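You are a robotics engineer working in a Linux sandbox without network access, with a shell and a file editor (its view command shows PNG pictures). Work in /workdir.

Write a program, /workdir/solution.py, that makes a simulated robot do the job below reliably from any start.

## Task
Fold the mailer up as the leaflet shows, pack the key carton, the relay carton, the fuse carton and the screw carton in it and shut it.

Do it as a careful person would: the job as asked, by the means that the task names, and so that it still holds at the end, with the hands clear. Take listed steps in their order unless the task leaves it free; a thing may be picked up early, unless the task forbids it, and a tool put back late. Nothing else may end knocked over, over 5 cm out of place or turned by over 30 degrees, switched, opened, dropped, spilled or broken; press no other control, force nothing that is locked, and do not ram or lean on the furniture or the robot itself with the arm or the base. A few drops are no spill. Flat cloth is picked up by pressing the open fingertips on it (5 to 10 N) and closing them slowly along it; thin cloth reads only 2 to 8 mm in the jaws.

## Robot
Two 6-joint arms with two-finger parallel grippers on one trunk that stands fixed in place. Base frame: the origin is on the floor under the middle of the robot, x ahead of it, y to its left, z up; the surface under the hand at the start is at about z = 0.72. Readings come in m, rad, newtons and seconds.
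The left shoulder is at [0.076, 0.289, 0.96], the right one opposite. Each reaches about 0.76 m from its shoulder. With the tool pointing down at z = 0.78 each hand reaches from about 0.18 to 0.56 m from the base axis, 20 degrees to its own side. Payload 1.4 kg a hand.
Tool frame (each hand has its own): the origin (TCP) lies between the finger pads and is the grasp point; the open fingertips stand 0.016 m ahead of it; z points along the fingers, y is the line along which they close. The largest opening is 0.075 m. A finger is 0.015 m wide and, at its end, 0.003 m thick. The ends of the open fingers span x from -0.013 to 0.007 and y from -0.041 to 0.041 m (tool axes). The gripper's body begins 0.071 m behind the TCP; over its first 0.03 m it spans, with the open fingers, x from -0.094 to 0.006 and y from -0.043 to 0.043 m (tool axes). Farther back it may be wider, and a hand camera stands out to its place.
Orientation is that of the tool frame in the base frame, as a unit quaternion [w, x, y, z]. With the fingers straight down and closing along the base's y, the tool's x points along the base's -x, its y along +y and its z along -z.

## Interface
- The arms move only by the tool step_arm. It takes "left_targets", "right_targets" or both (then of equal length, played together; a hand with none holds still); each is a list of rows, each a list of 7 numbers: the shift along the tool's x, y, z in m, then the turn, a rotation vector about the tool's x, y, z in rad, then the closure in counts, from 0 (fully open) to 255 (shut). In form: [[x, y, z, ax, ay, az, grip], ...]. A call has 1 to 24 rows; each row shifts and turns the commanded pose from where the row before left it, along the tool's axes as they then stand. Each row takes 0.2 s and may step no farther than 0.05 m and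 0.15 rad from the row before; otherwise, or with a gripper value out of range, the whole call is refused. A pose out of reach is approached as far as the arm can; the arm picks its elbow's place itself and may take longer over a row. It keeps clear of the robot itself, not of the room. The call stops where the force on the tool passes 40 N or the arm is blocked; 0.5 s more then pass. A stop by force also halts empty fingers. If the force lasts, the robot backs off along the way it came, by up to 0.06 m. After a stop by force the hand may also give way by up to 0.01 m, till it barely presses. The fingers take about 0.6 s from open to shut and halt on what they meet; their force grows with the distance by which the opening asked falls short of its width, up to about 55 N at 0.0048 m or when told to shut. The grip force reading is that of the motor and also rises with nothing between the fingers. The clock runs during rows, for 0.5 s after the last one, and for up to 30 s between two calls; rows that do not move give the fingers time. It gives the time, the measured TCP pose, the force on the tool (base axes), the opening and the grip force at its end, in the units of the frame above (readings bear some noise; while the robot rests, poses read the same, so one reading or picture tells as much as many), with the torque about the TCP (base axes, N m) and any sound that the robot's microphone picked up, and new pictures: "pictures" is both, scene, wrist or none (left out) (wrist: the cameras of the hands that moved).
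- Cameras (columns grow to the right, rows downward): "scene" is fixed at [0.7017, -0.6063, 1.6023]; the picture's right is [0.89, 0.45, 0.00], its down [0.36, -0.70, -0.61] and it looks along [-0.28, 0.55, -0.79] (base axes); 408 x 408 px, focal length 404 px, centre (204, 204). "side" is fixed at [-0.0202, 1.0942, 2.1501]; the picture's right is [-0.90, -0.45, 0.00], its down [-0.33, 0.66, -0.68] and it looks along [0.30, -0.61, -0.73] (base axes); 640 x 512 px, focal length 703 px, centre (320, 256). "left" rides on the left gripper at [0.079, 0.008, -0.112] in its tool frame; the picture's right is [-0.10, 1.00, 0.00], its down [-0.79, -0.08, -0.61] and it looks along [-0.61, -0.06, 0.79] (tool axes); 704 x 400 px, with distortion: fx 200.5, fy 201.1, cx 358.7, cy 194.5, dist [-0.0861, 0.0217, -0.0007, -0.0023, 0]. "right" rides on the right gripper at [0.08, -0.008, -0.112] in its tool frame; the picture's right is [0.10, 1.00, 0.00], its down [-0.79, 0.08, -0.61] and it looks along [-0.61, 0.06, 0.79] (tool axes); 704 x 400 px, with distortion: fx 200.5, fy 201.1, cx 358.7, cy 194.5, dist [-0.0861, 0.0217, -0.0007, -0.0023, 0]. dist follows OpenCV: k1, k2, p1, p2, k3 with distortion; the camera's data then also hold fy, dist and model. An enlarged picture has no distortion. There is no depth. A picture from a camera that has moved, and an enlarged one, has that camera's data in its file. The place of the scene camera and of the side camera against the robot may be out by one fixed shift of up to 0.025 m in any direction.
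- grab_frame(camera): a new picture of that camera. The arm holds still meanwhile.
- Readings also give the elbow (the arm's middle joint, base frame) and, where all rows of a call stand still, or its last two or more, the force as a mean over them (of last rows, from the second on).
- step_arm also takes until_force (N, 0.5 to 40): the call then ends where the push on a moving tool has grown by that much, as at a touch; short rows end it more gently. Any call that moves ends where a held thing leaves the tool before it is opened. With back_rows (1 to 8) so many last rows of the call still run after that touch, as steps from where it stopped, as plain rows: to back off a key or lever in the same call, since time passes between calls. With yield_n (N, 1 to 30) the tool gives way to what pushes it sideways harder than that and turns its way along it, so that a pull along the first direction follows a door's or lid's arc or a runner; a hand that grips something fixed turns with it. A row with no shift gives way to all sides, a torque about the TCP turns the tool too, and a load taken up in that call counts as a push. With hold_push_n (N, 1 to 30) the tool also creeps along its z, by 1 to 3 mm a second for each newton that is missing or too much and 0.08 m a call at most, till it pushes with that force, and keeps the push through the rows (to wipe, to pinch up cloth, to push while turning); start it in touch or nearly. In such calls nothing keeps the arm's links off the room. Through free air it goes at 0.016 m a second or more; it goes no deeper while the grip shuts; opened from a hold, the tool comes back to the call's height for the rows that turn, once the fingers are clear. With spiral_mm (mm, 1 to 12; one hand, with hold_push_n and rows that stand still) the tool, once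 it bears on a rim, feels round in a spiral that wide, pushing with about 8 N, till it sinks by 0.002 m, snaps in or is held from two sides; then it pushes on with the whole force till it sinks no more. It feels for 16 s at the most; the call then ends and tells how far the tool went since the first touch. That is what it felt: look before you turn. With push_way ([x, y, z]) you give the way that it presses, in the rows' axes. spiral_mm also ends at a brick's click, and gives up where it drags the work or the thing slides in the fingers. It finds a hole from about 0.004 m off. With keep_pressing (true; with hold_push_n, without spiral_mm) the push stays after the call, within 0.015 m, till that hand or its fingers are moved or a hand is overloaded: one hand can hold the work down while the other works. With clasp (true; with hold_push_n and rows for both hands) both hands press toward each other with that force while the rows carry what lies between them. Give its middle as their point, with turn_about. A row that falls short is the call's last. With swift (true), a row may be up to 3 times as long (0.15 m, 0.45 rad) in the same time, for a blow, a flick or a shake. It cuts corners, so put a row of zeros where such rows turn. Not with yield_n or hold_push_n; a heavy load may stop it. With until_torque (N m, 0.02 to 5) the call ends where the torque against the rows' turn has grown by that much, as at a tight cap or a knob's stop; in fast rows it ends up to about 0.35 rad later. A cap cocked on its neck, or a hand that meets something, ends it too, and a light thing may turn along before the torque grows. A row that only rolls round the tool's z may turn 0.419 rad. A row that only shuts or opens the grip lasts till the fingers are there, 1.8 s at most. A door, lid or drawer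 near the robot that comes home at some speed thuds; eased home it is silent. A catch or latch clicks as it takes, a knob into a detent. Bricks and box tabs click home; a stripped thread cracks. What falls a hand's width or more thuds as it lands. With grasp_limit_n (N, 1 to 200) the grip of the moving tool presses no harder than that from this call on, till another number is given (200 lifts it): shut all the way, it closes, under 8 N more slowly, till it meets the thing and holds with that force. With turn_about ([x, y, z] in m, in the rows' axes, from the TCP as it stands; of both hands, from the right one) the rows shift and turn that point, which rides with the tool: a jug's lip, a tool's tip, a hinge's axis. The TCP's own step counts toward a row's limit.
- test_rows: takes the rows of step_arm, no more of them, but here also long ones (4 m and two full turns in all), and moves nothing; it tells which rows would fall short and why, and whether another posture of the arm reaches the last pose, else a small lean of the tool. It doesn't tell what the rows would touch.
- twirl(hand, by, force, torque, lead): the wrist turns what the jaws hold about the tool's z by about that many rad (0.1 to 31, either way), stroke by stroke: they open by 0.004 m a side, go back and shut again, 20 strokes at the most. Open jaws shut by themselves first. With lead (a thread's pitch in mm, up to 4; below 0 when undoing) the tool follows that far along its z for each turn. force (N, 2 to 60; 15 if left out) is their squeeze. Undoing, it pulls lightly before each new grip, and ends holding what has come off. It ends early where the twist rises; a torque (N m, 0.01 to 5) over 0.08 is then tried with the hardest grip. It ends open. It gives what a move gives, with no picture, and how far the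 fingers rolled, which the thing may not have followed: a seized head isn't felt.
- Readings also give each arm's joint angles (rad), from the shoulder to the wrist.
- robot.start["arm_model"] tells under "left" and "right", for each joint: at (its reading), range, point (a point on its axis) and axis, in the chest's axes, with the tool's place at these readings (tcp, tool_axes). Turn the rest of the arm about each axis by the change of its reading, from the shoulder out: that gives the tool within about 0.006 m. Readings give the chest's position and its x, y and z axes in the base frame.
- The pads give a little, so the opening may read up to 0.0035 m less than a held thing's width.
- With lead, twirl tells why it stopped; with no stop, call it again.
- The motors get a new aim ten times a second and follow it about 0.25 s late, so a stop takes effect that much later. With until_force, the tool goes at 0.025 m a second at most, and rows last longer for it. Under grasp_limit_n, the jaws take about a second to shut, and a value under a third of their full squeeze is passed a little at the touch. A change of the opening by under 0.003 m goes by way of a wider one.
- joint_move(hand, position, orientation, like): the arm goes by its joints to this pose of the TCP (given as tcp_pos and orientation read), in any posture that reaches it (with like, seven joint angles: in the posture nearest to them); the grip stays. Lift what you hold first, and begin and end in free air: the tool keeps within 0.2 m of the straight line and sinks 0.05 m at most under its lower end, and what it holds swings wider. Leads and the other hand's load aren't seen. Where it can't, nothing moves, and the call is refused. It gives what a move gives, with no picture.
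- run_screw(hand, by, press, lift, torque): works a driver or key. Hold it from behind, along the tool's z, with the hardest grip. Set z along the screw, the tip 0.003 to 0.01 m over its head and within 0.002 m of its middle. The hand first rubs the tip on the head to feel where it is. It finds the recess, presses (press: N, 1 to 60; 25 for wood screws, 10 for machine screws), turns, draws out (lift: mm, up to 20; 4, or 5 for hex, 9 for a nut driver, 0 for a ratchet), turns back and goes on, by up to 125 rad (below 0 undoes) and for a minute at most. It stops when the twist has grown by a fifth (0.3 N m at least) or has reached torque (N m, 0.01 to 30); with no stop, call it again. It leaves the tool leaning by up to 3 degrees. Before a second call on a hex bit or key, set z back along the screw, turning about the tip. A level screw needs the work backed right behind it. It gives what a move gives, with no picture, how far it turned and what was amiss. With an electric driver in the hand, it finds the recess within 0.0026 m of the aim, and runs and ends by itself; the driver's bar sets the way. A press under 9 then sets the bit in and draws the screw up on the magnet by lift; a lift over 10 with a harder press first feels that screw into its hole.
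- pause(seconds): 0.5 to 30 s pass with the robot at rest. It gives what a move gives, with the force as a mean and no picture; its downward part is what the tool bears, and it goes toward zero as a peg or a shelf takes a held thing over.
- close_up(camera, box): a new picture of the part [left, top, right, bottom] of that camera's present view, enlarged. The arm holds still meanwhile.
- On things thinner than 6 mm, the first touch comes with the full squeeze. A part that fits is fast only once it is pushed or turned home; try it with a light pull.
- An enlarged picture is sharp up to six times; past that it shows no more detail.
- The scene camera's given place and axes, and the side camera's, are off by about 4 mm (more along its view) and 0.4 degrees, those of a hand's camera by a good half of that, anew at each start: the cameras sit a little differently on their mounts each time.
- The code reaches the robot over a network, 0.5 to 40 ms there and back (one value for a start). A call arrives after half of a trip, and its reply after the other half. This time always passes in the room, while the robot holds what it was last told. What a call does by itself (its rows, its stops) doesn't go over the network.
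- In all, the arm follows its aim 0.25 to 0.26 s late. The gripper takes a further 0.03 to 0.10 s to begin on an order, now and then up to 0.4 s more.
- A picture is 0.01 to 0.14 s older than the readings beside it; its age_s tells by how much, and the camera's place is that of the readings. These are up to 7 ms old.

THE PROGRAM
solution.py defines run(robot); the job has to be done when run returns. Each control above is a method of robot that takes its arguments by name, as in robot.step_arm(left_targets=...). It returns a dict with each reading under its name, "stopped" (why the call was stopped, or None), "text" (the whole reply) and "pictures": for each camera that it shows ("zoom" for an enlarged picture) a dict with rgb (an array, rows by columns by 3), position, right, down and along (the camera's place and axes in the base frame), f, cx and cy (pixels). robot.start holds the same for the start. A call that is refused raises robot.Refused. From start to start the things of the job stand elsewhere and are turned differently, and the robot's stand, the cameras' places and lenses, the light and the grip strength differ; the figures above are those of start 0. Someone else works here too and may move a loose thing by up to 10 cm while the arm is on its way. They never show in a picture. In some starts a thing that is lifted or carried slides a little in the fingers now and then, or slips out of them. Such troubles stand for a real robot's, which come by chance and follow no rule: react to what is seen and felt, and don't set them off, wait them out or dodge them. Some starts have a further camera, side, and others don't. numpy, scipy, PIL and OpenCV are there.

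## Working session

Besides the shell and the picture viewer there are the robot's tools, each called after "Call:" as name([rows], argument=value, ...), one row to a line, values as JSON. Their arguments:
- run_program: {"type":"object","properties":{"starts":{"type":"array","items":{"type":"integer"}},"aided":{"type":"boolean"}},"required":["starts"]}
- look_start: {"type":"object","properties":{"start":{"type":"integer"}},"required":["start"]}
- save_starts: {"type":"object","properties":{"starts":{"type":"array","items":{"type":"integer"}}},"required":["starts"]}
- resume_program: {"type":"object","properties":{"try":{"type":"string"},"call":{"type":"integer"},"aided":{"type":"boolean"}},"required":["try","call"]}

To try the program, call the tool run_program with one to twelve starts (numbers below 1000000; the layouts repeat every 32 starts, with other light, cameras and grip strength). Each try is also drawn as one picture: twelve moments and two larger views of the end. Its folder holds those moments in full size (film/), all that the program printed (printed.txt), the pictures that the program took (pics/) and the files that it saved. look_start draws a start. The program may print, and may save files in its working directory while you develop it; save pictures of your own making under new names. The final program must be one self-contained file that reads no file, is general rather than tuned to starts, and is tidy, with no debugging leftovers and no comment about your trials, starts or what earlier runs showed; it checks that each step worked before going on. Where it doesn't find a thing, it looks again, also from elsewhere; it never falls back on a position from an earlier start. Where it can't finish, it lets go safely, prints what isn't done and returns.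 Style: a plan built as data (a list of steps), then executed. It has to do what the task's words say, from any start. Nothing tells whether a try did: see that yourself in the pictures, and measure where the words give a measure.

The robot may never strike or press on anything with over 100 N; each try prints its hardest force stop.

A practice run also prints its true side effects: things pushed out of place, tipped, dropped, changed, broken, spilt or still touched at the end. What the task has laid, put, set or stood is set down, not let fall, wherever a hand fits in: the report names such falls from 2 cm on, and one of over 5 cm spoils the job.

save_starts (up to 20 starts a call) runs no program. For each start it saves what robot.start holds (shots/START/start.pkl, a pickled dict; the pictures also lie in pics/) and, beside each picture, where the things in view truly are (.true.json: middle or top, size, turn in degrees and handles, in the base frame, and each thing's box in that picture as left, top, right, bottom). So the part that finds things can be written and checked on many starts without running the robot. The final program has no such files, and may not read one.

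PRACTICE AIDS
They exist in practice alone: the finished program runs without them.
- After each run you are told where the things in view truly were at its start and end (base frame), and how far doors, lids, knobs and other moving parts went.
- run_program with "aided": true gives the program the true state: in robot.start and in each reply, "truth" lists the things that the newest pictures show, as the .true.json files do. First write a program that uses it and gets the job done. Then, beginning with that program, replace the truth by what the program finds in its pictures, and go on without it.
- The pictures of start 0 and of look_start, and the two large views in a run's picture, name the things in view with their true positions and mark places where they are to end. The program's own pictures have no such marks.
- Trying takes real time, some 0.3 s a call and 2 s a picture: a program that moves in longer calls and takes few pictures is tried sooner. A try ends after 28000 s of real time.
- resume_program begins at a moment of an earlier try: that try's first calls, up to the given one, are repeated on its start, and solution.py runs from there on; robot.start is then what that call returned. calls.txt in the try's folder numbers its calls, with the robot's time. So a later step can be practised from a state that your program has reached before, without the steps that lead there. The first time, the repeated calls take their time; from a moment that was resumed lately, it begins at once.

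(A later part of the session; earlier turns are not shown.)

```bash
cd /workdir; cat src/p8c_fold.py src/p8d_shut.py src/p9_plan.py
```

```text
# ---------------------------------------------------------------- steps: folding the box
# Card springs back to about half of its bend, so each panel is bent well beyond square.

WALLS = {'front': (55, 115), 'back': (55, 115)}


def ears_of(wall, low=-70, high=30):
    return {f'{hand} {wall} ear': (low, high) for hand in HANDS}


def pinch_up(job, spot, outward, R, tip_x, pivot, roll, press, grip, dip=1.6):
    """Lift a flat panel's edge: one fingertip stands at `spot`, the other catches the edge, and the hand rolls."""
    def rolled(angle):
        return turn((-sin(outward), cos(outward), 0), angle) @ R
    way = np.array([cos(outward), sin(outward), 0])
    p, push, finger = np.array([*spot, 2]) - 1.5 * way, (0, 0, -press) - 6 * way, -np.sign(R[:, 1] @ way)
    job.go(RIGHT, to(p + (0, 0, 33), rolled(dip), opening=OPEN, tip=(tip_x, 39 * finger, 16)), wait=2)
    place = job.see_closely(RIGHT)
    job.go(RIGHT, [to(p + (0, 0, 7), speed=10), to(p + (0, 0, .5), push=(0, 0, -1), speed=3), to(push=(0, 0, -5)),
                   to(p, push=(0, 0, -12)), to(push=push)], place=place, wait=2)
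    job.go(RIGHT, to(push=push, opening=0), place=place, grasp_limit_n=grip)
    job.go(RIGHT, [to(p, rolled(dip - 4.1), push, tip=(tip_x, pivot * finger, 16))], place=place, spin=.008)
    job.go(RIGHT, to(p, rolled(roll), push), place=place, spin=.12, wait=0)
    caught = job.arm(RIGHT).gap > 50
    job.go(RIGHT, to(p + (0, 0, 1), push=(0, 0, -10), opening=OPEN), place=place, wait=3, grasp_limit_n=200)
    job.go(RIGHT, [to(p + (0, 0, 18) + 3 * way, speed=12), to(p + (0, 0, 58), R)], place=place)
    if not caught:
        raise Trouble('the edge slipped from the fingers')


def bend_home(job, pressing):
    """Press a wall down till the fingertip is low enough."""
    for _ in range(6):
        job.go(RIGHT, pressing, speed=4, wait=4)
        if job.tip(RIGHT)[2] < 24:
            break
        pressing = pressing[-1:]
    job.relax(RIGHT)


def fold_front(job):
    def arc(angle, force=3.5, inward=0, way=None):
        way = angle if way is None else way
        y, z = (2 - 63 * cos(angle), 63 * sin(angle) - 12) if angle <= 90 else (
            -54 * cos(angle) - 2 * sin(angle), 1.4 + 54 * sin(angle) - 2 * cos(angle))
        return to((60, y - 61.5, z), push=(0, force * sin(way) + inward * cos(angle), force * cos(way) - inward * sin(angle)))
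    if job.angles['front'] > 72:
        return
    if job.angles['front'] < 9:
        job.release()
        job.go(RIGHT, to((40, -50, 100), stance(0, 0, 180), tip=TIP, opening=OPEN))
        overhangs = job.place[0, 3] - 122 < job.bench.edge
        pinch_up(job, (40, -50), -90, stance(0, 0, 180), tip_x=1, pivot=35, roll=-35, press=20, grip=11, dip=6 if overhangs else 1.6)
    job.hold(RIGHT, [to((60, -134, 60), stance(0, 12, 180), tip=(1, 37.5, 16), opening=OPEN), to((60, -134, 40))], (65, 25), leaning(32, 165, 90))
    job.go(RIGHT, to((60, -130, 4), speed=8))
    job.go(RIGHT, [arc(15, 0, 5), arc(25, 3, 4), arc(35, 3, 3), arc(45, 3.5, 2), arc(55), arc(65)], speed=5)
    job.steer(RIGHT, [arc(80, 4), arc(92, 4.2), arc(105, 4.5), arc(116, 5), arc(126, 5), arc(134, 5.5, 0, 136)], speed=8)
    bend_home(job, [arc(146, 14, 0, 160), arc(155, 27, 0, 170)])
    job.go(RIGHT, [arc(angle, 0) for angle in (158, 140, 120, 100, 85)] + [to((60, -85, 49)), to((60, -90, 110))], speed=12)
    job.rest()
    job.see({'front': (0, 130)} | ears_of('front'))
    job.expect('front', 72, 108)


def start_back(job):
    """Lift the edge of a wing, get a finger under it, and raise the lid and the back wall with it."""
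    def hand(lean, heading, swing):
        return turn((1, 0, 0), swing) @ turn((0, 0, 1), heading) @ stance(lean)

    def under(angle, force):
        p, axes = on('back', (97, 190, -2), {'back': angle})
        return to(p, hand(55 + angle / 10, min(0, angle / 5 - 20), .55 * angle), axes[:, 2] * force)
    if job.angles['back'] < 20:
        job.release()
        job.go(RIGHT, to((120, 120, 110), leaning(25, 90, 90), opening=OPEN))
        pinch_up(job, (76, 197), 0, leaning(30, 90, 90), tip_x=6, pivot=36.5, roll=-26, press=18, grip=10)
        job.hold(RIGHT, to((165, 190, 50), hand(55, -20, 0), tip=(1, -39, 16), opening=OPEN), (55, -15), stance(22, 5, 80))
        job.go(RIGHT, [to((165, 190, 30)), to((160, 190, 3), speed=6)], wait=2)
        job.go(RIGHT, to((97, 190, 3), push=(-1, 0, 0), speed=3))
        job.go(RIGHT, [under(angle, 1.5) for angle in (10, 20, 30, 45, 60, 72)], speed=12)
        job.go(RIGHT, [under(angle, 0) for angle in (60, 45, 35, 25)] + [to(on('back', (190, 190, -8), {'back': 25})[0])], speed=25)
        job.go(RIGHT, [to((230, 120, 110), stance(45, 10, 90), tip=TIP), REST])
        job.rest()
        job.see({'back': (0, 70)} | ears_of('back'))
    job.expect('back', 20, 115)


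BACK_SWING = (  # wall angle, x, radius, depth, stance
    (15, 90, 145, 3, 55, 21, 76), (35, 75, 145, 3, 55, 18, 78), (60, 75, 145, 3, 58, 4, 87), (80, 75, 140, 3, 50, -3, 95),
    (95, 75, 130, 4, 38, -3, 102), (110, 72, 105, 5, 30, 0, 105), (122, 70, 80, 5, 30, 0, 105), (133, 65, 56, 5, 30, 0, 105),
    (148, 65, 55, 4, 26, 0, 105), (162, 65, 55, 3, 22, 0, 105))


def fold_back(job):
    def behind(angle, force=0, way=None, out=0):
        (x, radius, depth, *lean), way = lookup(BACK_SWING, angle), angle if way is None else way
        return to(on('back', (x + out, 61.5 + radius, -depth), {'back': angle})[0], stance(*lean),
                  (0, -force * sin(way), force * cos(way)), opening=0, tip=TIP)
    job.hold(RIGHT, [to((225, 170, 80), stance(50, 15, 80)), behind(15, out=85)], (180, -15), stance(28))
    job.go(RIGHT, [behind(angle, np.interp(angle, (30, 90), (0, 2))) for angle in (15, 35, 50, 65, 80, 95)], speed=15)
    job.steer(RIGHT, [behind(110, 2.2, 112), behind(122, 3, 128), behind(128, 3.7, 136), behind(134, 5, 145)], speed=10)
    bend_home(job, [behind(146, 14, 162), behind(155, 27, 170)])
    job.go(RIGHT, [behind(angle) for angle in (158, 145, 133, 122, 110, 95, 80)] + [to((210, 95, 125), stance(45, 5))], speed=15)
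    job.go(RIGHT, REST)
    job.rest()
    job.see({'back': (20, 120)} | ears_of('back'))
    job.expect('back', 70, 105)


EAR_SWING = {  # ear angle, depth, stance
    'back': ((-60, 24, 40, 0, 75), (-45, 19, 40, 0, 75), (-15, 9, 40, 0, 75), (15, 5, 40, 3, 75), (45, 5, 40, 10, 72),
             (75, 5, 40, 20, 60), (105, 4, 40, 30, 50), (135, 3, 38, 37, 42), (170, 3, 30, 42, 28)),
    'front': ((-60, 8, 5, 15, 185), (-45, 6, 5, 15, 185), (-15, 6, 15, 15, 190), (15, 5, 30, 10, 190), (45, 5, 40, 10, 190),
              (75, 5, 45, 10, 190), (105, 5, 45, 8, 190), (135, 6, 40, 0, 185), (170, 4, 30, -10, 180))}


def fold_ear(job, side, wall):
    def behind(angle, force=0, clear=0, **more):
        depth, *lean = lookup(EAR_SWING[wall], angle)
        p, axes = on(f'right {wall} ear', (145, 81.5 * rear, -depth - clear), {wall: 86 - 6 * (angle > 130) * (force > 0), f'right {wall} ear': angle})
        return to(p, stance(*lean), axes[:, 2] * force, opening=0, tip=TIP, **more)
    rear, name = 1 if wall == 'back' else -1, f'{hand_of(side)} {wall} ear'
    start = behind(-48, 0, 4, speed=6 if rear > 0 else 15)
    if rear > 0:
        ready = [to((215, 110, 70), stance(35, 10, 75), opening=0, tip=TIP), to((170, 135, 30)), to(start['p'] + (8, 12, 0), speed=12)]
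    else:
        ready = [to((170, -30, 130), stance(20, 10, 140), opening=0, tip=TIP), to(start['p'] + (0, -4, 75), start['R'])]
    job.hold(side, ready + [start], (180, -15), stance(28))
    job.go(side, [behind(angle, 1.3) for angle in (*range(-35, 146, 20), 160, 174)], speed=8, wait=2)
    job.go(side, [behind(angle) for angle in (150, 125, 105, 85, 65)] + [to((160, 25 * rear, 50), speed=15), REST | dict(speed=25)], speed=12, wait=2)
    job.see(WALLS | {name: (-60, 130)})
    job.expect(name, 72, 115)


def take_front(job, side, x, z, force):
    """Grip the front wall from above."""
    job.release()
    y = -62 - z * cos(job.angles['front'])
    job.go(side, [to((x + 55, -55, 125), stance(0, 0, 145), opening=50, tip=TIP), to((x, y - 3, 95), stance(0, 0, 180)),
                  to((x, y, z), speed=20)], wait=2)
    job.go(side, to(opening=20), wait=2)
    if job.grip(side, force) < .8:
        raise Trouble('the front wall was missed')


def leave_front(job, side):
    job.go(side, to())
    job.open(side, 34)
    job.go(side, [to((*job.aim(side)[:2], 100), stance(0, 0, 180), speed=25), to((150, -50, 125), stance(10, 0, 135)), REST])


def square_front(job):
    """Grip the front wall and stand it upright."""
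    take_front(job, LEFT, 40, 25, 15)
    job.go(LEFT, to((40, -63, 25), stance(0, -4, 180), (0, 0, -1)), wait=4)
    leave_front(job, LEFT)
    job.rest()
    job.see(WALLS)
    job.expect('front', 82, 97)


def square_back(job):
    """Grip a wing, stand the back wall upright by it and straighten the wing."""
    def wing(wall, angle, out=0, **more):
        p, axes = on('right wing', (108, 192, 1.4), {'back': wall, 'right wing': angle})
        R = axes @ turn((1, 0, 0), -90) @ stance(25, 0, 0)
        return to(p - R[:, 2] * out, R, tip=TIP, **more)
    wall = job.angles['back']
    job.hold(RIGHT, to((210, 20, 170), stance(20, 0, 45), opening=OPEN, tip=TIP), *FLOOR_HOLD)
    job.go(RIGHT, [wing(wall, 5, 65), wing(wall, 5, speed=20)], wait=2)
    job.go(RIGHT, wing(wall, 5, opening=20), wait=2)
    job.grip(RIGHT, 15)
    job.go(RIGHT, wing(88, -20), spin=.06, speed=8, wait=4)
    job.go(RIGHT, wing(88, -2), spin=.06, wait=2)
    job.open(RIGHT, 50)
    job.go(RIGHT, [wing(88, -2, 80, speed=25), to((220, 0, 150), stance(25, 10, 60)), REST], wait=2)
    job.see(WALLS)
    job.expect('back', 82, 97)


FLOOR_HOLD = (65, -32), stance(0, 11, 86)


def on_inner(outer, top, inner, radius, lean, force=0, drag=0, opening=0, depth=0, forward=25, face=0):
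    """A waypoint for the outer finger, or the shut fingers, on the outside of the inner side wall."""
    p, axes = on('right inner', (173.2 + radius, -12, -depth), {'right outer': outer, 'right top': top, 'right inner': inner})
    return to(p, stance(lean, forward), axes[:, 2] * force + axes[:, 0] * drag, opening, (1, opening / 2 + face, 16))


def raise_side(job, side):
    """Buckle the side flap up by its edge, get under it, and stand the outer wall up."""
    def edge(angle, force):
        return to((176 + 63 * cos(angle), -12, 2 + 63 * sin(angle)),
                  push=(-force * cos(angle) - 1.5 * sin(angle), 0, 1.5 * cos(angle) - force * sin(angle)))

    def under(angle, radius, force):
        return on_inner(angle, 16, 14, radius, np.interp(angle, (10, 90), (50, 25)), force, -.5, depth=3, forward=np.interp(angle, (0, 60), (15, 25)))
    job.hold(side, to((252, -12, 70), stance(50, 15), opening=0, tip=TIP), *FLOOR_HOLD)
    job.go(side, [to((250, -12, 15), speed=20), to((248, -12, 2), speed=5), to((240, -12, 2), push=(-2, 0, 0), speed=3),
                  to((239, -12, 2), push=(-4.5, 0, 0))], wait=2)
    job.go(side, [edge(*point) for point in ((8, 4.5), (16, 4.5), (26, 4.5), (36, 4.5), (46, 4), (56, 3), (66, 2))], speed=5)
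    job.go(side, [to((216, -12, 50)), to((232, -12, 36)), to((255, -12, 30), speed=15), to((248, -12, 3)), to((214, -12, 3), speed=6)], speed=8)
    job.go(side, [under(0, 36, 1.2), under(15, 33, 1.2), under(30, 30, 1.2)], speed=10)
    job.go(side, [under(45, 28, 1.3), under(60, 26, 1.4), under(75, 24, 1.5), under(91, 22, 2)], speed=12)


def roll_side(job, side):
    """Roll the inner wall over and down with one finger while the other keeps the outer wall up."""
    def down(angle, radius, force=2.5):
        lean = np.interp(angle, (14, 40), (15, 0))
        opening = np.clip((106.5 - on_inner(90, 90, angle, radius, lean)['p'][0]) / cos(lean), 8, OPEN)
        return on_inner(90, 90, angle, radius, lean, force, .5, opening)
    job.steer(side, [on_inner(91, top, 15, 22, lean, force, opening=opening, face=2) for top, lean, opening, force in (
        (30, 25, 30, 3.5), (45, 24, 60, 4), (60, 22, 70, 4.5), (75, 20, 70, 4.5), (88, 18, 70, 4.5))], speed=5)
    job.steer(side, [down(15, 32, 3.5), down(18, 42, 3), down(25, 50)], speed=6)
    job.steer(side, [down(38, 50), down(50, 50)], speed=8)
    job.relax(side)
    job.go(side, [down(62, 50, 2), down(74, 50, 1)], speed=8)


def seat_side(job, side):
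    """Squeeze both walls together, push the inner one down till its tabs click, and press the ridge flat."""
    def ridge(z, force=0, **more):
        return to((97, -2, z), stance(0, 12, 35), (0, 0, -force), opening=0, tip=(3, 0, 16), **more)
    clicks = job.clicks
    job.go(side, to((93, -12, 14), stance(0, 25), (0, 0, -1), tip=TIP), wait=2)
    job.grip(side, 200)
    for _ in range(5):
        job.go(side, to((99, -12, 15)), wait=3)
        if job.arm(side).gap < 11:
            break
    else:
        raise Trouble('the inner wall does not go home')
    job.grip(side, 7)
    for force in (12, 15, 18, 21, 24):
        z = job.tip(side)[2]
        if job.clicks > clicks or z < 10:
            break
        job.go(side, to((99, -12, z - 2), push=(0, 0, -force)), wait=2)
    job.go(side, to((99, -12, job.tip(side)[2] + 1)))
    job.open(side, 35)
    job.go(side, [to((100, -25, 100), speed=20), to((130, -20, 120))])
    job.release()
    job.go(side, [to((110, -10, 110), stance(0, 15, 45), opening=0, tip=TIP), ridge(90), ridge(72, speed=8), ridge(67, 2, speed=3), ridge(66, 14)], wait=3)
    job.go(side, [ridge(67), ridge(110, speed=20)])
    return job.clicks > clicks


def side_creases(side):
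    return {f'{hand_of(side)} {name}': (0, 100) for name in ('outer', 'top', 'inner')}


def fold_side(job, side):
    raise_side(job, side)
    roll_side(job, side)
    clicked = seat_side(job, side)
    outer, top, inner = side_creases(side)
    job.angles.update({outer: 90, top: 90, inner: 90})
    job.rest()
    job.see(WALLS | {outer: (30, 100)})
    job.expect(outer, 82, 98)
    if not clicked:
        raise Trouble('the tabs did not click')


def carry(job, spot):
    """Draw the mailer by its front wall to this spot, square to the robot."""
    goal = flat_frame(max(spot[0], job.bench.edge + 80), spot[1], -90)
    for _ in range(3):
        if distance(job.place, goal) < 35:
            return
        side = LEFT if job.place[1, 3] > -130 else RIGHT
        take_front(job, side, 68, 34, 200)
        job.go(side, to((68, -62, 36)))
        job.place = goal
        job.go(side, [to((68, -62, 36), stance(0, 0, 180)), to((68, -62, 33))], speed=12, spin=.05, wait=2)
        leave_front(job, side)
        job.rest()
        job.see(WALLS)
    raise Trouble('the mailer is not at the working place')


# ---------------------------------------------------------------- steps: shutting it

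WING_PINCH = (54, 60, 121)


def on_wing(angle, force=0, depth=0, out=0, **more):
    """One finger behind the wing, the other behind the lid."""
    (p, axes), R = on('right wing', (134.4, 182.4, -depth), {'back': 90, 'right wing': angle}), stance(52, 0, 0)
    opening = (42 * sin(angle) + 14) * (angle > 0)
    return to(p - R[:, 2] * out, R, axes[:, 2] * force, opening, (1, -opening / 2, 16), **more)


def pinch_wing(job, side):
    """With the other hand holding the front wall, fold a wing in and squeeze it flat on the lid."""
    take_front(job, -side, 68, 34, 200)
    job.go(side, [to((230, 20, 150), stance(30, 0, 45), opening=0, tip=TIP), on_wing(0, 0, 22, 50), on_wing(0, 0, 22)], to(push=(0, 0, -10)), wait=2)
    job.go(side, [on_wing(*point) for point in ((0, 0, 12), (15, 1.5, 8), (30, 2, 6), (50, 2.3, 4), (70, 2.5, 2), (90, 2.5),
                                                (105, 2.5), (120, 2), (135, 1), (150,), (163,))], speed=8, wait=2)
    job.go(side, to(WING_PINCH, tip=TIP))
    job.grip(side, 200)
    job.go(side, to(), wait=3)
    if not 4.5 < job.arm(side).gap < 12:
        raise Trouble('the wing is not between the fingers')


def leave_wing(job, side):
    job.go(side, [on_wing(angle) for angle in (150, 135, 120, 100, 80)] + [on_wing(75, out=70, speed=25)], speed=12)


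def fold_wing(job, side):
    name = f'{hand_of(side)} wing'
    pinch_wing(job, side)
    leave_wing(job, side)
    job.go(side, REST)
    leave_front(job, -side)
    job.rest()
    job.see({'lid': (-20, 25), name: (0, 130)})
    job.expect(name, 87, 125)


def caging(lid, squeeze=5, swing=2):
    """One finger keeps the tuck flap bent while the other lies on the lid."""
    forward = max(0, lid - 32)
    slant, R = lid - forward, stance(np.interp(lid, (0, 40), (10, 0)), forward, 180)
    opening = 35 * (cos(slant + 22) + sin(slant + 22) * sin(slant) / cos(slant)) + 3
    p, axes = on('tuck', (35, 279.1, 0), {'back': 90, 'lid': lid, 'tuck': 112})
    return to(p, R, axes[:, 2] * squeeze - swing * np.array([0, cos(lid), sin(lid)]), opening, (1, opening / 2, 16))


def fold_tuck(job):
    """While the left hand keeps the lid by its wing, bend the tuck flap over and keep it so."""
    def behind(angle, radius, force=0, way=0):
        return to((30, 61.5 - radius * sin(angle), 182.6 + radius * cos(angle)), stance(*lookup(((0, 20, 12), (90, 10, 5)), angle), 180),
                  (0, -force * cos(way), -force * sin(way)), 54, (1, 27, 16))
    pinch_wing(job, LEFT)
    leave_front(job, RIGHT)
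    job.go(RIGHT, [to((150, 0, 265), stance(20, 15, 150), opening=54, tip=TIP), behind(-12, 84), behind(-24, 48)], to(WING_PINCH), wait=2)
    angle, force, radius = -15, 4, 43
    for _ in range(18):
        job.go(RIGHT, behind(min(angle + 14, 106), radius, force, angle + 8), to(WING_PINCH, push=(0, force * cos(angle + 8), 0)), speed=8, wait=2)
        ahead, above = 61.5 + 2 * (job.tip(LEFT)[1] - 60) - job.tip(RIGHT)[1], job.tip(RIGHT)[2] - 182.6
        last, angle = angle, np.degrees(np.arctan2(ahead, above))
        if angle > 102:
            break
        force, radius = min(force + (angle - last < 7), 9), np.clip(radius + .6 * (42 - np.hypot(ahead, above)), 36, 56)
    else:
        raise Trouble('the tuck flap does not bend')
    job.go(RIGHT, caging(0), to(WING_PINCH), speed=6, wait=2)
    leave_wing(job, LEFT)


def swing_lid(job):
    """With a left fingertip on the side wall, swing the lid down till the tuck flap is behind the front wall."""
    def pin(z, force=0, x=101, **more):
        return to((x, -5, z), stance(42, 0, 10), (0, 0, -force), opening=0, tip=(3, 0, 16), **more)

    def polar(p):
        return np.hypot(p[1] - 61.5, p[2] - 62.9), np.degrees(np.arctan2(61.5 - p[1], p[2] - 62.9))
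    job.go(LEFT, [pin(100, x=150), pin(80, speed=15), pin(72, speed=6)], wait=3)
    job.steer(LEFT, [pin(72)])
    job.go(LEFT, [pin(67, 2, speed=3), pin(66, 15)], wait=3)
    (radius, start), lid, squeeze, swing = polar(caging(0)['p']), 0, 4, 2
    for _ in range(22):
        job.go(RIGHT, caging(min(lid + 9, 70), squeeze, swing), speed=5, wait=2)
        reach, angle = polar(job.tip(RIGHT))
        gain, lid = angle - start - lid, angle - start
        if lid > 68:
            return
        squeeze = np.clip(squeeze + .25 * (reach - radius), 1, 9)
        swing = np.clip(swing + .6 * (gain < min(5, 68 - lid + gain)) - .6 * (gain > 11), 0, 6)
    raise Trouble('the lid does not come down')


def press_lid(job):
    def on_lid(angle, force, forward=0, opening=OPEN):
        p, axes = on('lid', (35, 206, 0), {'back': 90, 'lid': angle})
        return to(p, stance(0, forward, 180), axes[:, 2] * force, opening, (1, -opening / 2, 16))
    job.go(RIGHT, [on_lid(71, 3, 22, 48), on_lid(72, 4, 8, 60), on_lid(74, 5, 0, 72)], speed=5, spin=.08, wait=2)
    job.go(RIGHT, [on_lid(80, 6), on_lid(87, 7), on_lid(91, 12)], speed=5, wait=3)
    job.relax(LEFT)
    job.go(RIGHT, [on_lid(88, 0), to((90, -20, 140), speed=12)], [to((101, -5, 68)), to((150, -5, 120), speed=12)], speed=5)
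    job.rest()
    job.angles.update({'lid': 90, 'tuck': 90, 'left wing': 90, 'right wing': 90})
    job.see({'lid': (0, 95)})
    job.expect('lid', 86, 96)


# ---------------------------------------------------------------- the plan

Step = namedtuple('Step', 'title action arguments creases back', defaults=((), None, 0))
TRIES = 4
LID = {'back': (60, 115), 'lid': (-20, 95), 'left wing': (0, 140), 'right wing': (0, 140), 'tuck': (0, 120)}
PLAN = [
    Step('find the mailer and the cartons', survey),
    Step('choose the working place', plan_route),
    *[Step(f'clear the way of the {name} carton', clear, (name,)) for name in CARTONS],
    Step('slide the blank to the working place', slide, (), {}),
    Step('fold the front wall up', fold_front, (), {'front': (0, 130)} | ears_of('front'), back=1),
    Step('lift the back wall', start_back, (), {'back': (0, 70)}),
    Step('fold the back wall up', fold_back, (), {'back': (0, 120)} | ears_of('back'), back=1),
    Step('bring the mailer within reach of both hands', carry, (STATION,), WALLS),
    *[Step(f'fold the {hand_of(side)} {wall} ear in', fold_ear, (side, wall), WALLS | {f'{hand_of(side)} {wall} ear': (-60, 130)})
      for side in (RIGHT, LEFT) for wall in ('back', 'front')],
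    Step('square the front wall', square_front, (), WALLS),
    Step('square the back wall', square_back, (), WALLS),
    *[Step(f'fold the {hand_of(side)} side wall up and lock it', fold_side, (side,), side_creases(side)) for side in (RIGHT, LEFT)],
    Step('bring the box in front of the robot', carry, (PACKING,), WALLS),
    *[Step(f'pack the {name} carton', pack, (name,), {}) for name in CARTONS],
    Step('fold the right wing', fold_wing, (RIGHT,), LID),
    Step('fold the left wing and the tuck flap', fold_tuck, (), LID),
    Step('swing the lid down', swing_lid, (), LID, back=1),
    Step('press the lid shut', press_lid, (), LID, back=2)]


def execute(job, plan, done=0):
    """Do the steps in turn. After a failure the hands let go, and the work resumes `back` steps earlier."""
    failures, troubles = Counter(), (Trouble, job.robot.Refused)
    while done < len(plan):
        step = plan[done]
        try:
            step.action(job, *step.arguments)
            done += 1
        except troubles as trouble:
            print(f'Could not {step.title}: {trouble}')
            failures[done] += 1
            try:
                job.recover(step.creases)
            except troubles as trouble:
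                print(f'Could not get the hands clear: {trouble}')
                failures[done] = TRIES
            if failures[done] >= TRIES:
                break
            done -= step.back
    return plan[done:]


def run(robot):
    left = execute(Job(robot), PLAN)
    print('Not done: ' + '; '.join(step.title for step in left) if left else 'The mailer is folded, packed and shut.')
```

```bash
cd /workdir; cat src/p4_see.py src/p5a_track.py src/p5b_bench.py
```

```text
# ---------------------------------------------------------------- pictures


class View:
    """A picture with its camera; `pose` is the camera's place in the base frame."""

    def __init__(self, picture, arm=None):
        self.arm, self.rgb = arm, picture['rgb']
        self.image = cv2.GaussianBlur(self.rgb.astype(np.float32), (0, 0), .6)
        self.focal = np.array([picture['f'], picture.get('fy', picture['f'])])
        self.centre = np.array([picture['cx'], picture['cy']]) - .5
        self.dist = np.array(picture.get('dist', np.zeros(4)), float)
        if arm:
            self.q, self.gap, self.pose = arm.q, arm.gap, arm.pose() @ arm.mount
        else:
            axes = np.column_stack([picture['right'], picture['down'], picture['along']])
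            self.pose = frame(np.array(picture['position']) * 1e3, Rotation.from_matrix(axes).as_matrix())

    def project(self, P):
        """Pixels of points given in the camera's frame."""
        x, y = np.moveaxis(np.clip(P[..., :2] / np.maximum(P[..., 2:], 1), -3, 3), -1, 0)
        k1, k2, p1, p2 = self.dist[:4]
        r = x * x + y * y
        s = 1 + k1 * r + k2 * r * r
        x, y = x * s + 2 * p1 * x * y + p2 * (r + 2 * x * x), y * s + p1 * (r + 2 * y * y) + 2 * p2 * x * y
        return np.stack([x, y], -1) * self.focal + self.centre

    def holds(self, P, border=3):
        u = self.project(P)
        return (P[..., 2] > 20) & (u > border).all(-1) & (u < np.array(self.rgb.shape[1::-1]) - 1 - border).all(-1)

    def colours(self, points):
        """The colours at points of the base frame; black where they are out of the picture."""
        P = apply(inv(self.pose), points)
        return self.sample(self.project(P)) * self.holds(P)[..., None]

    def sample(self, u):
        flat = u.reshape(-1, 2).astype(np.float32)
        padded = np.vstack([flat, np.zeros((-len(flat) % 256 + 256, 2), np.float32)]).reshape(-1, 256, 2)
        values = cv2.remap(self.image, padded, None, cv2.INTER_LINEAR, borderMode=cv2.BORDER_REPLICATE)
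        return values.reshape(-1, 3)[:len(flat)].reshape(*u.shape[:-1], 3)

    def outline(self, P, D):
        """Pixels and picture normals of edge points P with directions D, in the camera's frame."""
        u = self.project(P)
        t = unit(self.project(P + D * .1) - u)
        return u, np.stack([-t[..., 1], t[..., 0]], -1)


def warmth(rgb):
    """Above 0 on card, below 0 on the bench."""
    return (rgb[..., 0] - rgb[..., 2]) / (rgb.sum(-1) + 30)


def is_card(rgb):
    r, g, b = np.moveaxis(rgb, -1, 0)
    return (warmth(rgb) > .07) & (g - b > .25 * (r - b)) & (g - b < .85 * (r - b))


def find_blank(views, near=None):
    """Match the blank's shape to the card and bench colours of the views, laid out on the bench."""
    cell, half = (5, 64) if near is None else (3, 106)
    centre, span = (np.array([400, -80]), 70) if near is None else (near[:2, 3], 22)
    grid = np.moveaxis(np.mgrid[-span - half:span + half + 1, -span - half:span + half + 1], 0, -1) * cell + centre
    points = np.dstack([grid, np.full(grid.shape[:2], BENCH + CARD)])
    votes = np.zeros(grid.shape[:2], np.float32)
    for view in views:
        rgb = view.colours(points)
        votes += is_card(rgb) * 1. - (warmth(rgb) < -.06)
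    best = []
    for yaw in np.arange(-180, 180, 3) if near is None else yaw_of(near) + np.arange(-18, 19, 1.5):
        shape = np.zeros((2 * half + 1,) * 2, np.uint8)
        for panel in PANELS.values():
            corners = np.array(panel[3]) @ turn((0, 0, 1), yaw)[:2, :2].T / cell + half
            cv2.fillPoly(shape, [np.round(corners[:, ::-1] * 16).astype(np.int32)], 1, shift=4)
        rim = cv2.dilate(shape, np.ones((int(50 / cell) | 1,) * 2)) - shape
        score = cv2.matchTemplate(np.clip(votes, -1, 1), shape - rim.astype(np.float32), cv2.TM_CCORR) / shape.sum()
        i, j = np.unravel_index(score.argmax(), score.shape)
        best.append((score[i, j], *(centre + (np.array([i, j]) - span) * cell), yaw))
    score, x, y, yaw = max(best)
    return flat_frame(x, y, yaw), score


def fit_flat(view, place, panels=NAMES):
    """The flat blank's pose in the camera's frame, its information matrix and the number of edge points found."""
    cut = EDGES[(EDGES[:, 5] == 0) & np.isin(EDGES[:, 0], [NAMES.index(n) for n in panels])]
    P, D = np.c_[cut[:, 1:3], np.full(len(cut), CARD)], np.c_[cut[:, 3:5], np.zeros(len(cut))]
    T = inv(view.pose) @ place
    for radius in (20, 14, 10, 6, 4, 3, 2, 2):
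        u, n = view.outline(apply(T, P), D @ T[:3, :3].T)
        s = np.arange(-radius - 3, radius + 3.01, .5)
        v = view.sample(u[:, None] + n[:, None] * s[:, None])
        drop = v[:, 4:-8, 0] - v[:, 8:-4, 0]
        edge = is_card(v[:, 2:-10]) & ((warmth(v[:, 12:]) < -.05) | (radius < 5) & (v[:, 9:-3, 0] < .6 * v[:, 2:-10, 0]))
        score = drop * edge * np.exp(-.35 * (s[6:-6] / radius) ** 2)
        k, rows = score.argmax(1), np.arange(len(P))
        found = (score[rows, k] > 15) & (k > 0) & (k < score.shape[1] - 1) & view.holds(apply(T, P))
        if found.sum() < 40:
            return T, np.zeros((6, 6)), 0
        k = np.clip(k, 1, score.shape[1] - 2)
        a, b, c = drop[rows, k - 1], drop[rows, k], drop[rows, k + 1]
        target = (u * n).sum(1) + s[6:-6][k] + .5 * np.clip(.5 * (a - c) / (a - 2 * b + c - 1e-6), -1, 1)

        def miss(A):
            return ((view.project(apply(A, P)) * n).sum(1) - target)[found]
        for _ in range(3):
            r = miss(T)
            J = np.stack([(miss(twist(e * 1e-4) @ T) - r) * 1e4 for e in np.eye(6)], 1)
            weight = 1 / (1 + (r / max(.5, radius / 3)) ** 2)
            info = J.T @ (J * weight[:, None])
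            T = twist(-np.linalg.solve(info + np.diag([1e-2] * 3 + [1e2] * 3), J.T @ (weight * r))) @ T
    return T, info, int((np.abs(r) < .7).sum())


FINGER_OUTLINE = np.array([(3, 9.1, -8), (3, 7, 4), (3, 3.6, 22), (3, 0, 16), (-4.7, 0, 16), (-14, 0, 6), (-23, 0, -6)])


def sight_fingers(view):
    """How far the camera sits from its nominal place on the hand, from the outline of the open fingers."""
    t = (np.arange(5)[:, None, None] + .5) / 5
    steps = np.diff(FINGER_OUTLINE, axis=0)
    P, D = (FINGER_OUTLINE[:-1] + t * steps + (0, OPEN / 2, 0)).reshape(-1, 3), np.tile(steps, (5, 1))
    P, D = np.vstack([P, P * (1, -1, 1)]), unit(np.vstack([D, D * (-1, 1, -1)]))
    T = inv(view.arm.nominal_mount)

    def outline(shift):
        return view.outline(apply(T, P - shift), D @ T[:3, :3].T)
    u, n = outline(np.zeros(3))
    shifts = np.mgrid[-13:14, -13:14].reshape(2, -1).T
    inside, outside = (view.sample(u + shifts[:, None] + k * n) for k in (-1.5, 1.5))
    score = np.minimum(np.linalg.norm(outside - inside, axis=-1), 60) - 2 * np.maximum(np.ptp(inside, axis=-1) - 20, 0)
    target = u + np.repeat(shifts[score.reshape(len(shifts), 2, -1).sum(2).argmax(0)], len(P) // 2, 0)
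    shift = least_squares(lambda d: (outline(d)[0] - target).ravel(), np.zeros(3)).x
    s = np.arange(-2.5, 2.51, .1)
    for _ in range(2):
        u, n = outline(shift)
        line = u[:, None] + n[:, None] * s[:, None]
        contrast = np.linalg.norm(view.sample(line + .7 * n[:, None]) - view.sample(line - .7 * n[:, None]), axis=-1)
        target, found = (u * n).sum(1) + s[contrast.argmax(1)], contrast.max(1) > 15
        shift = least_squares(lambda d: ((outline(d)[0] * n).sum(1) - target) * found, shift, loss='cauchy', f_scale=.5).x
    return shift


def calibrate(arms, sights, place):
    """Fit both arms' joint offsets, gains and camera mounts, and the blank's place, to sights of the flat blank."""
    fingers = {h: np.median([sight_fingers(v) for v, _, _ in sights if v.arm is arms[h]], 0) for h in HANDS}
    floor = np.diag(np.r_[[.4] * 3, [.002] * 3] ** 2)
    terms = [(v, T, v.arm.gravity(v.q), np.linalg.cholesky(np.linalg.inv(np.linalg.inv(info) + floor)).T) for v, T, info in sights]
    spread = np.r_[[.1] * 6, [.015] * 6, [.4] * 3, [.004] * 3]

    rest = {h: (arm.jacobian(arm.at)[1], arm.gravity(arm.at)) for h, arm in arms.items()}

    def unpack(x):
        sets = {}
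        for h, p in zip(HANDS, x[3:].reshape(2, -1) * spread):
            nominal = arms[h].nominal_mount
            sets[h] = p[:6], p[6:12], frame(nominal[:3, 3] + fingers[h] + p[12:15], nominal[:3, :3]) @ twist(np.r_[0, 0, 0, p[15:]])
        return place @ flat_frame(*x[:3], z=0), sets

    def misses(x):
        M, sets = unpack(x)
        out = [x[3:], x[:3] / (20, 20, 5)]
        for h, (J, load) in rest.items():
            out.append(J @ (sets[h][0] + FLEX * load) / (4, 6, 3, .04, .04, .04))
        for view, T, load, root in terms:
            offset, gain, mount = sets[view.arm.hand]
            out.append(root @ untwist(inv(view.arm.chain(view.q + offset + gain * (view.q - view.arm.at) + FLEX * load)[0] @ mount) @ M @ inv(T)))
        return np.concatenate(out)
    fit = least_squares(misses, np.zeros(39), loss='soft_l1', f_scale=2, max_nfev=15)
    place, sets = unpack(fit.x)
    for h in HANDS:
        arms[h].offset, arms[h].gain, arms[h].mount = sets[h]
    return place, np.median(np.sqrt(np.mean(fit.fun[51:].reshape(-1, 6) ** 2, 1)))


# ---------------------------------------------------------------- seeing the folded mailer

CORNER = np.array([250, 140])


def make_labels():
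    labels = np.full((500, 460), -1, np.int8)
    for i, name in enumerate(NAMES):
        cv2.fillPoly(labels, [np.round((PANELS[name][3] + CORNER)[:, ::-1] * 16).astype(np.int32)], i, shift=4)
    return labels


def carried_by(name, crease):
    return name is not None and (name == crease or carried_by(PANELS[name][0], crease))


LABELS = make_labels()
CARRIED = np.array([[carried_by(name, crease) for crease in NAMES] for name in NAMES])


def first_hits(frames, eye, P):
    """How far beyond each point the ray from the eye first meets a panel."""
    back = np.linalg.inv(frames)
    start, way = back[:, None, :3, :3] @ eye + back[:, None, :3, 3], (P - eye) @ back[:, :3, :3].transpose(0, 2, 1)
    t = (CARD / 2 - start[..., 2]) / (way[..., 2] + 1e-9)
    i, j = np.moveaxis(np.clip(start[..., :2] + t[..., None] * way[..., :2] + CORNER + .5, 0, (499, 459)).astype(int), -1, 0)
    met = (t > 0) & (LABELS[i, j] == np.arange(len(frames))[:, None])
    return np.where(met, t - 1, np.inf).min(0) * np.linalg.norm(P - eye, axis=1)


class Outline:
    """The edges of the chosen panels that a camera sees, with T the mailer's pose in the camera's frame."""

    def __init__(self, view, T, angles, chosen):
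        self.view, frames, eye = view, np.array(list(panel_frames(angles).values())), inv(T)[:3, 3]
        edges = EDGES[chosen[EDGES[:, 0].astype(int)]]
        F = frames[edges[:, 0].astype(int)]
        P = (F @ np.c_[edges[:, 1:3], np.full((len(F), 2), (CARD / 2, 1))][..., None])[:, :3, 0]
        along, up = (F[:, :3, :2] @ edges[:, 3:5, None])[..., 0], F[:, :3, 2]
        facing = np.sign(((eye - P) * up).sum(1, keepdims=True))
        P = P - up * facing * np.sign(((eye - P) * np.cross(along, up)).sum(1, keepdims=True)) * CARD / 2
        out = unit(np.cross(along * facing, eye - P))
        beyond = first_hits(frames, eye, P + 3 * out)
        seen = (beyond > np.where(edges[:, 5], 1e6, 12)) & view.holds(apply(T, P), 6)
        self.P, self.out, self.panel, self.on_card = P[seen], out[seen], edges[seen, 0].astype(int), beyond[seen] < 1e6
        self.u, self.n = view.outline(apply(T, self.P), (along * facing)[seen] @ T[:3, :3].T)

    def strength(self, s):
        """How much the picture looks like the edge at these offsets along the normals, and its inner colours."""
        inner, outer = (self.view.sample(self.u[:, None] + self.n[:, None] * (s + k)[:, None]) for k in (-1.2, 1.2))
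        dark = (outer.max(-1) < 70) & (np.abs(warmth(outer)) < .04)
        against_bench = (warmth(inner) - warmth(outer)) / .25 * (warmth(inner) > .02) * (warmth(outer) < .06) * ~dark
        against_card = np.abs(np.log((inner[..., 0] + 5) / (outer[..., 0] + 5))) / .5 * (np.minimum(warmth(inner), warmth(outer)) > .06)
        return np.where(self.on_card[:, None], against_card, against_bench), inner

    def evidence(self):
        strength, inner = self.strength(np.arange(-2, 2.1))
        return (np.minimum(strength.max(1), 1) - .35 - (warmth(inner[:, 0]) < -.08)).sum()

    def offsets(self, radius):
        """For each point, the offset in pixels at which the picture has its edge, and a weight."""
        s = np.arange(-radius, radius + .1, .5)
        strength = self.strength(s)[0]
        strength = cv2.blur(strength.astype(np.float32), (3, 1)) if len(strength) else strength
        k = (strength * np.exp(-.5 * (s / radius) ** 2)).argmax(1)
        best = strength[np.arange(len(k)), k]
        return s[k], np.clip(best * 2 - .5, 0, 1) * (np.abs(s[k]) < radius) * np.where(self.on_card, .3, 1)


class Track:
    """The mailer's place and crease angles, fitted to views whose cameras may each be a little off."""

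    def __init__(self, views, place, angles):
        self.views, self.place, self.angles = views, place, dict(angles)
        self.errors, self.share = np.zeros((len(views), 6)), 0

    def poses(self):
        return [twist(e) @ inv(v.pose) @ self.place for v, e in zip(self.views, self.errors)]

    def evidence(self, chosen, angles=()):
        return sum(Outline(v, T, self.angles | dict(angles), chosen).evidence() for v, T in zip(self.views, self.poses()))

    def scan(self, name, angles, chosen):
        """Set one crease to the angle that suits the pictures best."""
        chosen, old = chosen & CARRIED[:, NAMES.index(name)], self.angles[name]
        self.angles[name] = max(angles, key=lambda a: self.evidence(chosen, {name: a}) - abs(a - old) / 15)

    def search(self):
        """Look for the mailer's silhouette far and wide."""
        outlines = [Outline(v, T, self.angles, np.ones(len(NAMES), bool)) for v, T in zip(self.views, self.poses())]
        shifts, best = np.c_[np.mgrid[-120:121:8, -120:121:8].reshape(2, -1).T, np.zeros(31 * 31)], []
        for yaw in range(-36, 37, 4):
            score = 0
            for o, sign in itertools.product(outlines, (1, -1)):
                rgb = o.view.colours(apply(self.place, apply(flat_frame(0, 0, yaw, 0), (o.P - 7 * sign * o.out)[~o.on_card][::3]) + shifts[:, None]))
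                score = score + sign * (is_card(rgb) * 1. - (warmth(rgb) < -.08)).sum(1)
            best.append((score.max(), *shifts[score.argmax(), :2], yaw))
        self.place = self.place @ flat_frame(*max(best)[1:], 0)
        return self

    def refine(self, chosen, radii, loose=()):
        n, held = len(NAMES) + 2, np.array([self.angles[name] for name in NAMES[1:]])
        prior = np.r_[[30, 30, 10], [8 if name in loose else 1.5 for name in NAMES[1:]], np.tile([1.5] * 3 + [.007] * 3, len(self.views))] ** -2.
        for radius in radii:
            frames, now = panel_frames(self.angles), np.array([self.angles[name] for name in NAMES[1:]])
            H, g, counts = np.diag(prior), -prior * np.r_[0, 0, 0, now - held, self.errors.ravel()], np.zeros(2)
            for k, (view, T) in enumerate(zip(self.views, self.poses())):
                o = Outline(view, T, self.angles, chosen)
                (miss, weight), Q = o.offsets(radius), apply(T, o.P)
                slope = np.stack([((view.project(Q + e * .1) - o.u) * o.n).sum(1) * 10 for e in np.eye(3)], 1)
                local, J = slope @ T[:3, :3], np.zeros((len(Q), len(prior)))
                J[:, :3] = np.c_[local[:, :2], np.radians(np.cross(o.P, local)[:, 2])]
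                for j, name in enumerate(NAMES[1:], 1):
                    F, (_, point, way, _) = frames[name], PANELS[name]
                    J[:, j + 2] = np.radians(np.cross(o.P - apply(F, (*point, CARD / 2)), local) @ F[:3, :2] @ way) * CARRIED[o.panel, j]
                J[:, n + 6 * k:n + 6 * k + 6] = np.c_[slope, np.cross(Q, slope)]
                robust = weight / (1 + (miss / max(1, radius / 2.5)) ** 2) / max(4, radius)
                H, g = H + J.T @ (J * robust[:, None]), g + J.T @ (robust * miss)
                clear = ~o.on_card & (np.abs(warmth(view.sample(o.u - 2 * o.n))) > .04)
                counts += ((weight > .2) & (np.abs(miss) < 1.6) & clear).sum(), clear.sum()
            step = np.linalg.solve(H, g)
            self.place, self.errors = self.place @ flat_frame(*step[:3], z=0), self.errors + step[n:].reshape(-1, 6)
            self.angles.update(zip(NAMES[1:], now + step[3:n]))
            self.found, self.share = counts[0], counts[0] / max(counts[1], 1)

    def fit(self, loose):
        """`loose` maps the creases that may have moved, parents first, to the ranges in which to look for them."""
        chosen = ~CARRIED[:, [NAMES.index(name) for name in loose]].any(1)
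        self.refine(chosen, (16, 12, 8, 5, 3))
        for name, (low, high) in loose.items():
            chosen = chosen | ~CARRIED[:, [NAMES.index(n) for n in list(loose)[list(loose).index(name) + 1:]]].any(1)
            self.scan(name, np.arange(low, high + 1, 2.5), chosen)
        self.refine(chosen, (8, 5, 3, 3), loose)
        return self


# ---------------------------------------------------------------- seeing the cartons and the bench

CARTONS = {'key': (138, 24, 16), 'relay': (50, 36, 21), 'fuse': (42, 30, 16), 'screw': (46, 34, 16)}
BENCH_TINT = (.21, .34, .45)
LABEL_SHARE = .87
LIKELY, SURE = .55, .64


def rectangle(T, length, width):
    return apply(T, np.array([(1, 1, 0), (-1, 1, 0), (-1, -1, 0), (1, -1, 0)]) * (length / 2, width / 2, 0))


def balanced(view, points):
    """The view's colours at these points, scaled so that the bench has its usual tint."""
    pixels = view.image[::4, ::4].reshape(-1, 3)
    bench = pixels[warmth(pixels) < -.1]
    scale = np.median(bench, 0) / BENCH_TINT if len(bench) > 300 else 2.5 * np.median(pixels)
    return (view.colours(points) / scale).astype(np.float32)


def likeness(rgb, name):
    """From 0 to 1: how much the colours look like those of a carton, of its label or of the bench."""
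    r, g, b = np.moveaxis(rgb / (rgb.sum(-1, keepdims=True) + .05), -1, 0)
    excess = {'key': (b - g - 1.3 * abs(g - r)) / .03, 'relay': (g - np.maximum(r, b)) / .06,
              'fuse': (r - g - 1.3 * np.maximum(g - b, 0)) / .05, 'screw': (g - b - 1.7 * abs(r - g)) / .03,
              'label': np.minimum((rgb.min(-1) - .17) / .08, (rgb.min(-1) / (rgb.max(-1) + .01) - .68) / .12),
              'bench': 1 + (.05 - np.hypot(r - BENCH_TINT[0], b - BENCH_TINT[2] + .02)) / .06}[name]
    return np.clip(excess - .15, 0, 1).astype(np.float32)


def correlate(image, weights):
    return cv2.matchTemplate(image, weights.astype(np.float32), cv2.TM_CCORR)


def match_carton(view, name, centre, span, cell, yaws, base=BENCH):
    """The best match of a carton's white label and coloured rim within `span` of `centre`: its score and pose."""
    length, width, height = CARTONS[name]
    half, span = int((np.hypot(length, width) / 2 + 20) / cell), int(span / cell)
    grid = np.moveaxis(np.mgrid[-span - half:span + half + 1, -span - half:span + half + 1], 0, -1) * cell + centre[:2]
    rgb = balanced(view, np.dstack([grid, np.full(grid.shape[:2], base + height)]))
    white, colour = cv2.morphologyEx(likeness(rgb, 'label'), cv2.MORPH_CLOSE, np.ones((int(7 / cell) | 1,) * 2)), likeness(rgb, name)
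    offsets, best = np.moveaxis(np.mgrid[-half:half + 1, -half:half + 1], 0, -1) * cell, []
    for yaw in yaws:
        out = (np.abs(offsets @ turn((0, 0, 1), yaw)[:2, :2]) - np.array([length, width]) / 2 * LABEL_SHARE).max(-1)
        label, rim, around = (mask / mask.sum() for mask in (np.clip(.5 - out / cell, 0, 1), (out > 0) & (out < 8), (out > 8) & (out < 20)))
        score = correlate(white, label - rim) * np.clip(.2 + correlate(colour, rim) / (.08 if name == 'key' else .2), 0, 1)
        score -= correlate(white + .5 * colour, around) if base == BENCH else 0
        i, j = np.unravel_index(score.argmax(), score.shape)
        best.append((score[i, j], *(centre[:2] + (np.array([i, j]) - span) * cell), yaw))
    score, x, y, yaw = max(best)
    return score, flat_frame(x, y, yaw, base)


def sight_carton(view, name, centre, span, base=BENCH):
    T = match_carton(view, name, centre, span, 3, range(0, 180, 6 if name == 'key' else 15), base)[1]
    return match_carton(view, name, T[:3, 3], 6, .6, yaw_of(T) + np.arange(-12, 12.1, 1.5), base)


class Bench:
    """A map of the bench top: where it is bare, and its near edge."""
    CELL, ORIGIN, SHAPE = 5, np.array([60, -700]), (180, 280)

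    def __init__(self, views, loose):
        """`loose` are the outlines of the things that will be moved away."""
        self.points = np.moveaxis(np.indices(self.SHAPE), 0, -1) * self.CELL + self.ORIGIN
        blue = np.array([likeness(balanced(v, np.dstack([self.points, np.full(self.SHAPE, BENCH)])), 'bench') > .5 for v in views])
        bare = cv2.morphologyEx(blue.any(0).astype(np.uint8), cv2.MORPH_OPEN, np.ones((3, 3))) > 0
        rows = np.where(bare[:, 70:170].any(0), bare[:, 70:170].argmax(0), 0)
        self.edge = self.ORIGIN[0] + self.CELL * (np.percentile(rows, 35) - .5)
        taken = ~bare & ~self.stamp(loose, 20) & (self.points[..., 0] > self.edge + 25)
        self.taken = cv2.morphologyEx(taken.astype(np.uint8), cv2.MORPH_OPEN, np.ones((2, 2))) > 0

    def stamp(self, outlines, margin=0):
        mask = np.zeros(self.SHAPE, np.uint8)
        for outline in outlines:
            cv2.fillPoly(mask, [np.round((outline[:, :2] - self.ORIGIN)[:, ::-1] * 16 / self.CELL).astype(np.int32)], 1, shift=4)
        return cv2.dilate(mask, cv2.getStructuringElement(cv2.MORPH_ELLIPSE, (2 * (margin // self.CELL) + 1,) * 2)) > 0


def footprint(place):
    return [apply(place, np.c_[outline, np.zeros(len(outline))]) for _, _, _, outline in PANELS.values()]
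```

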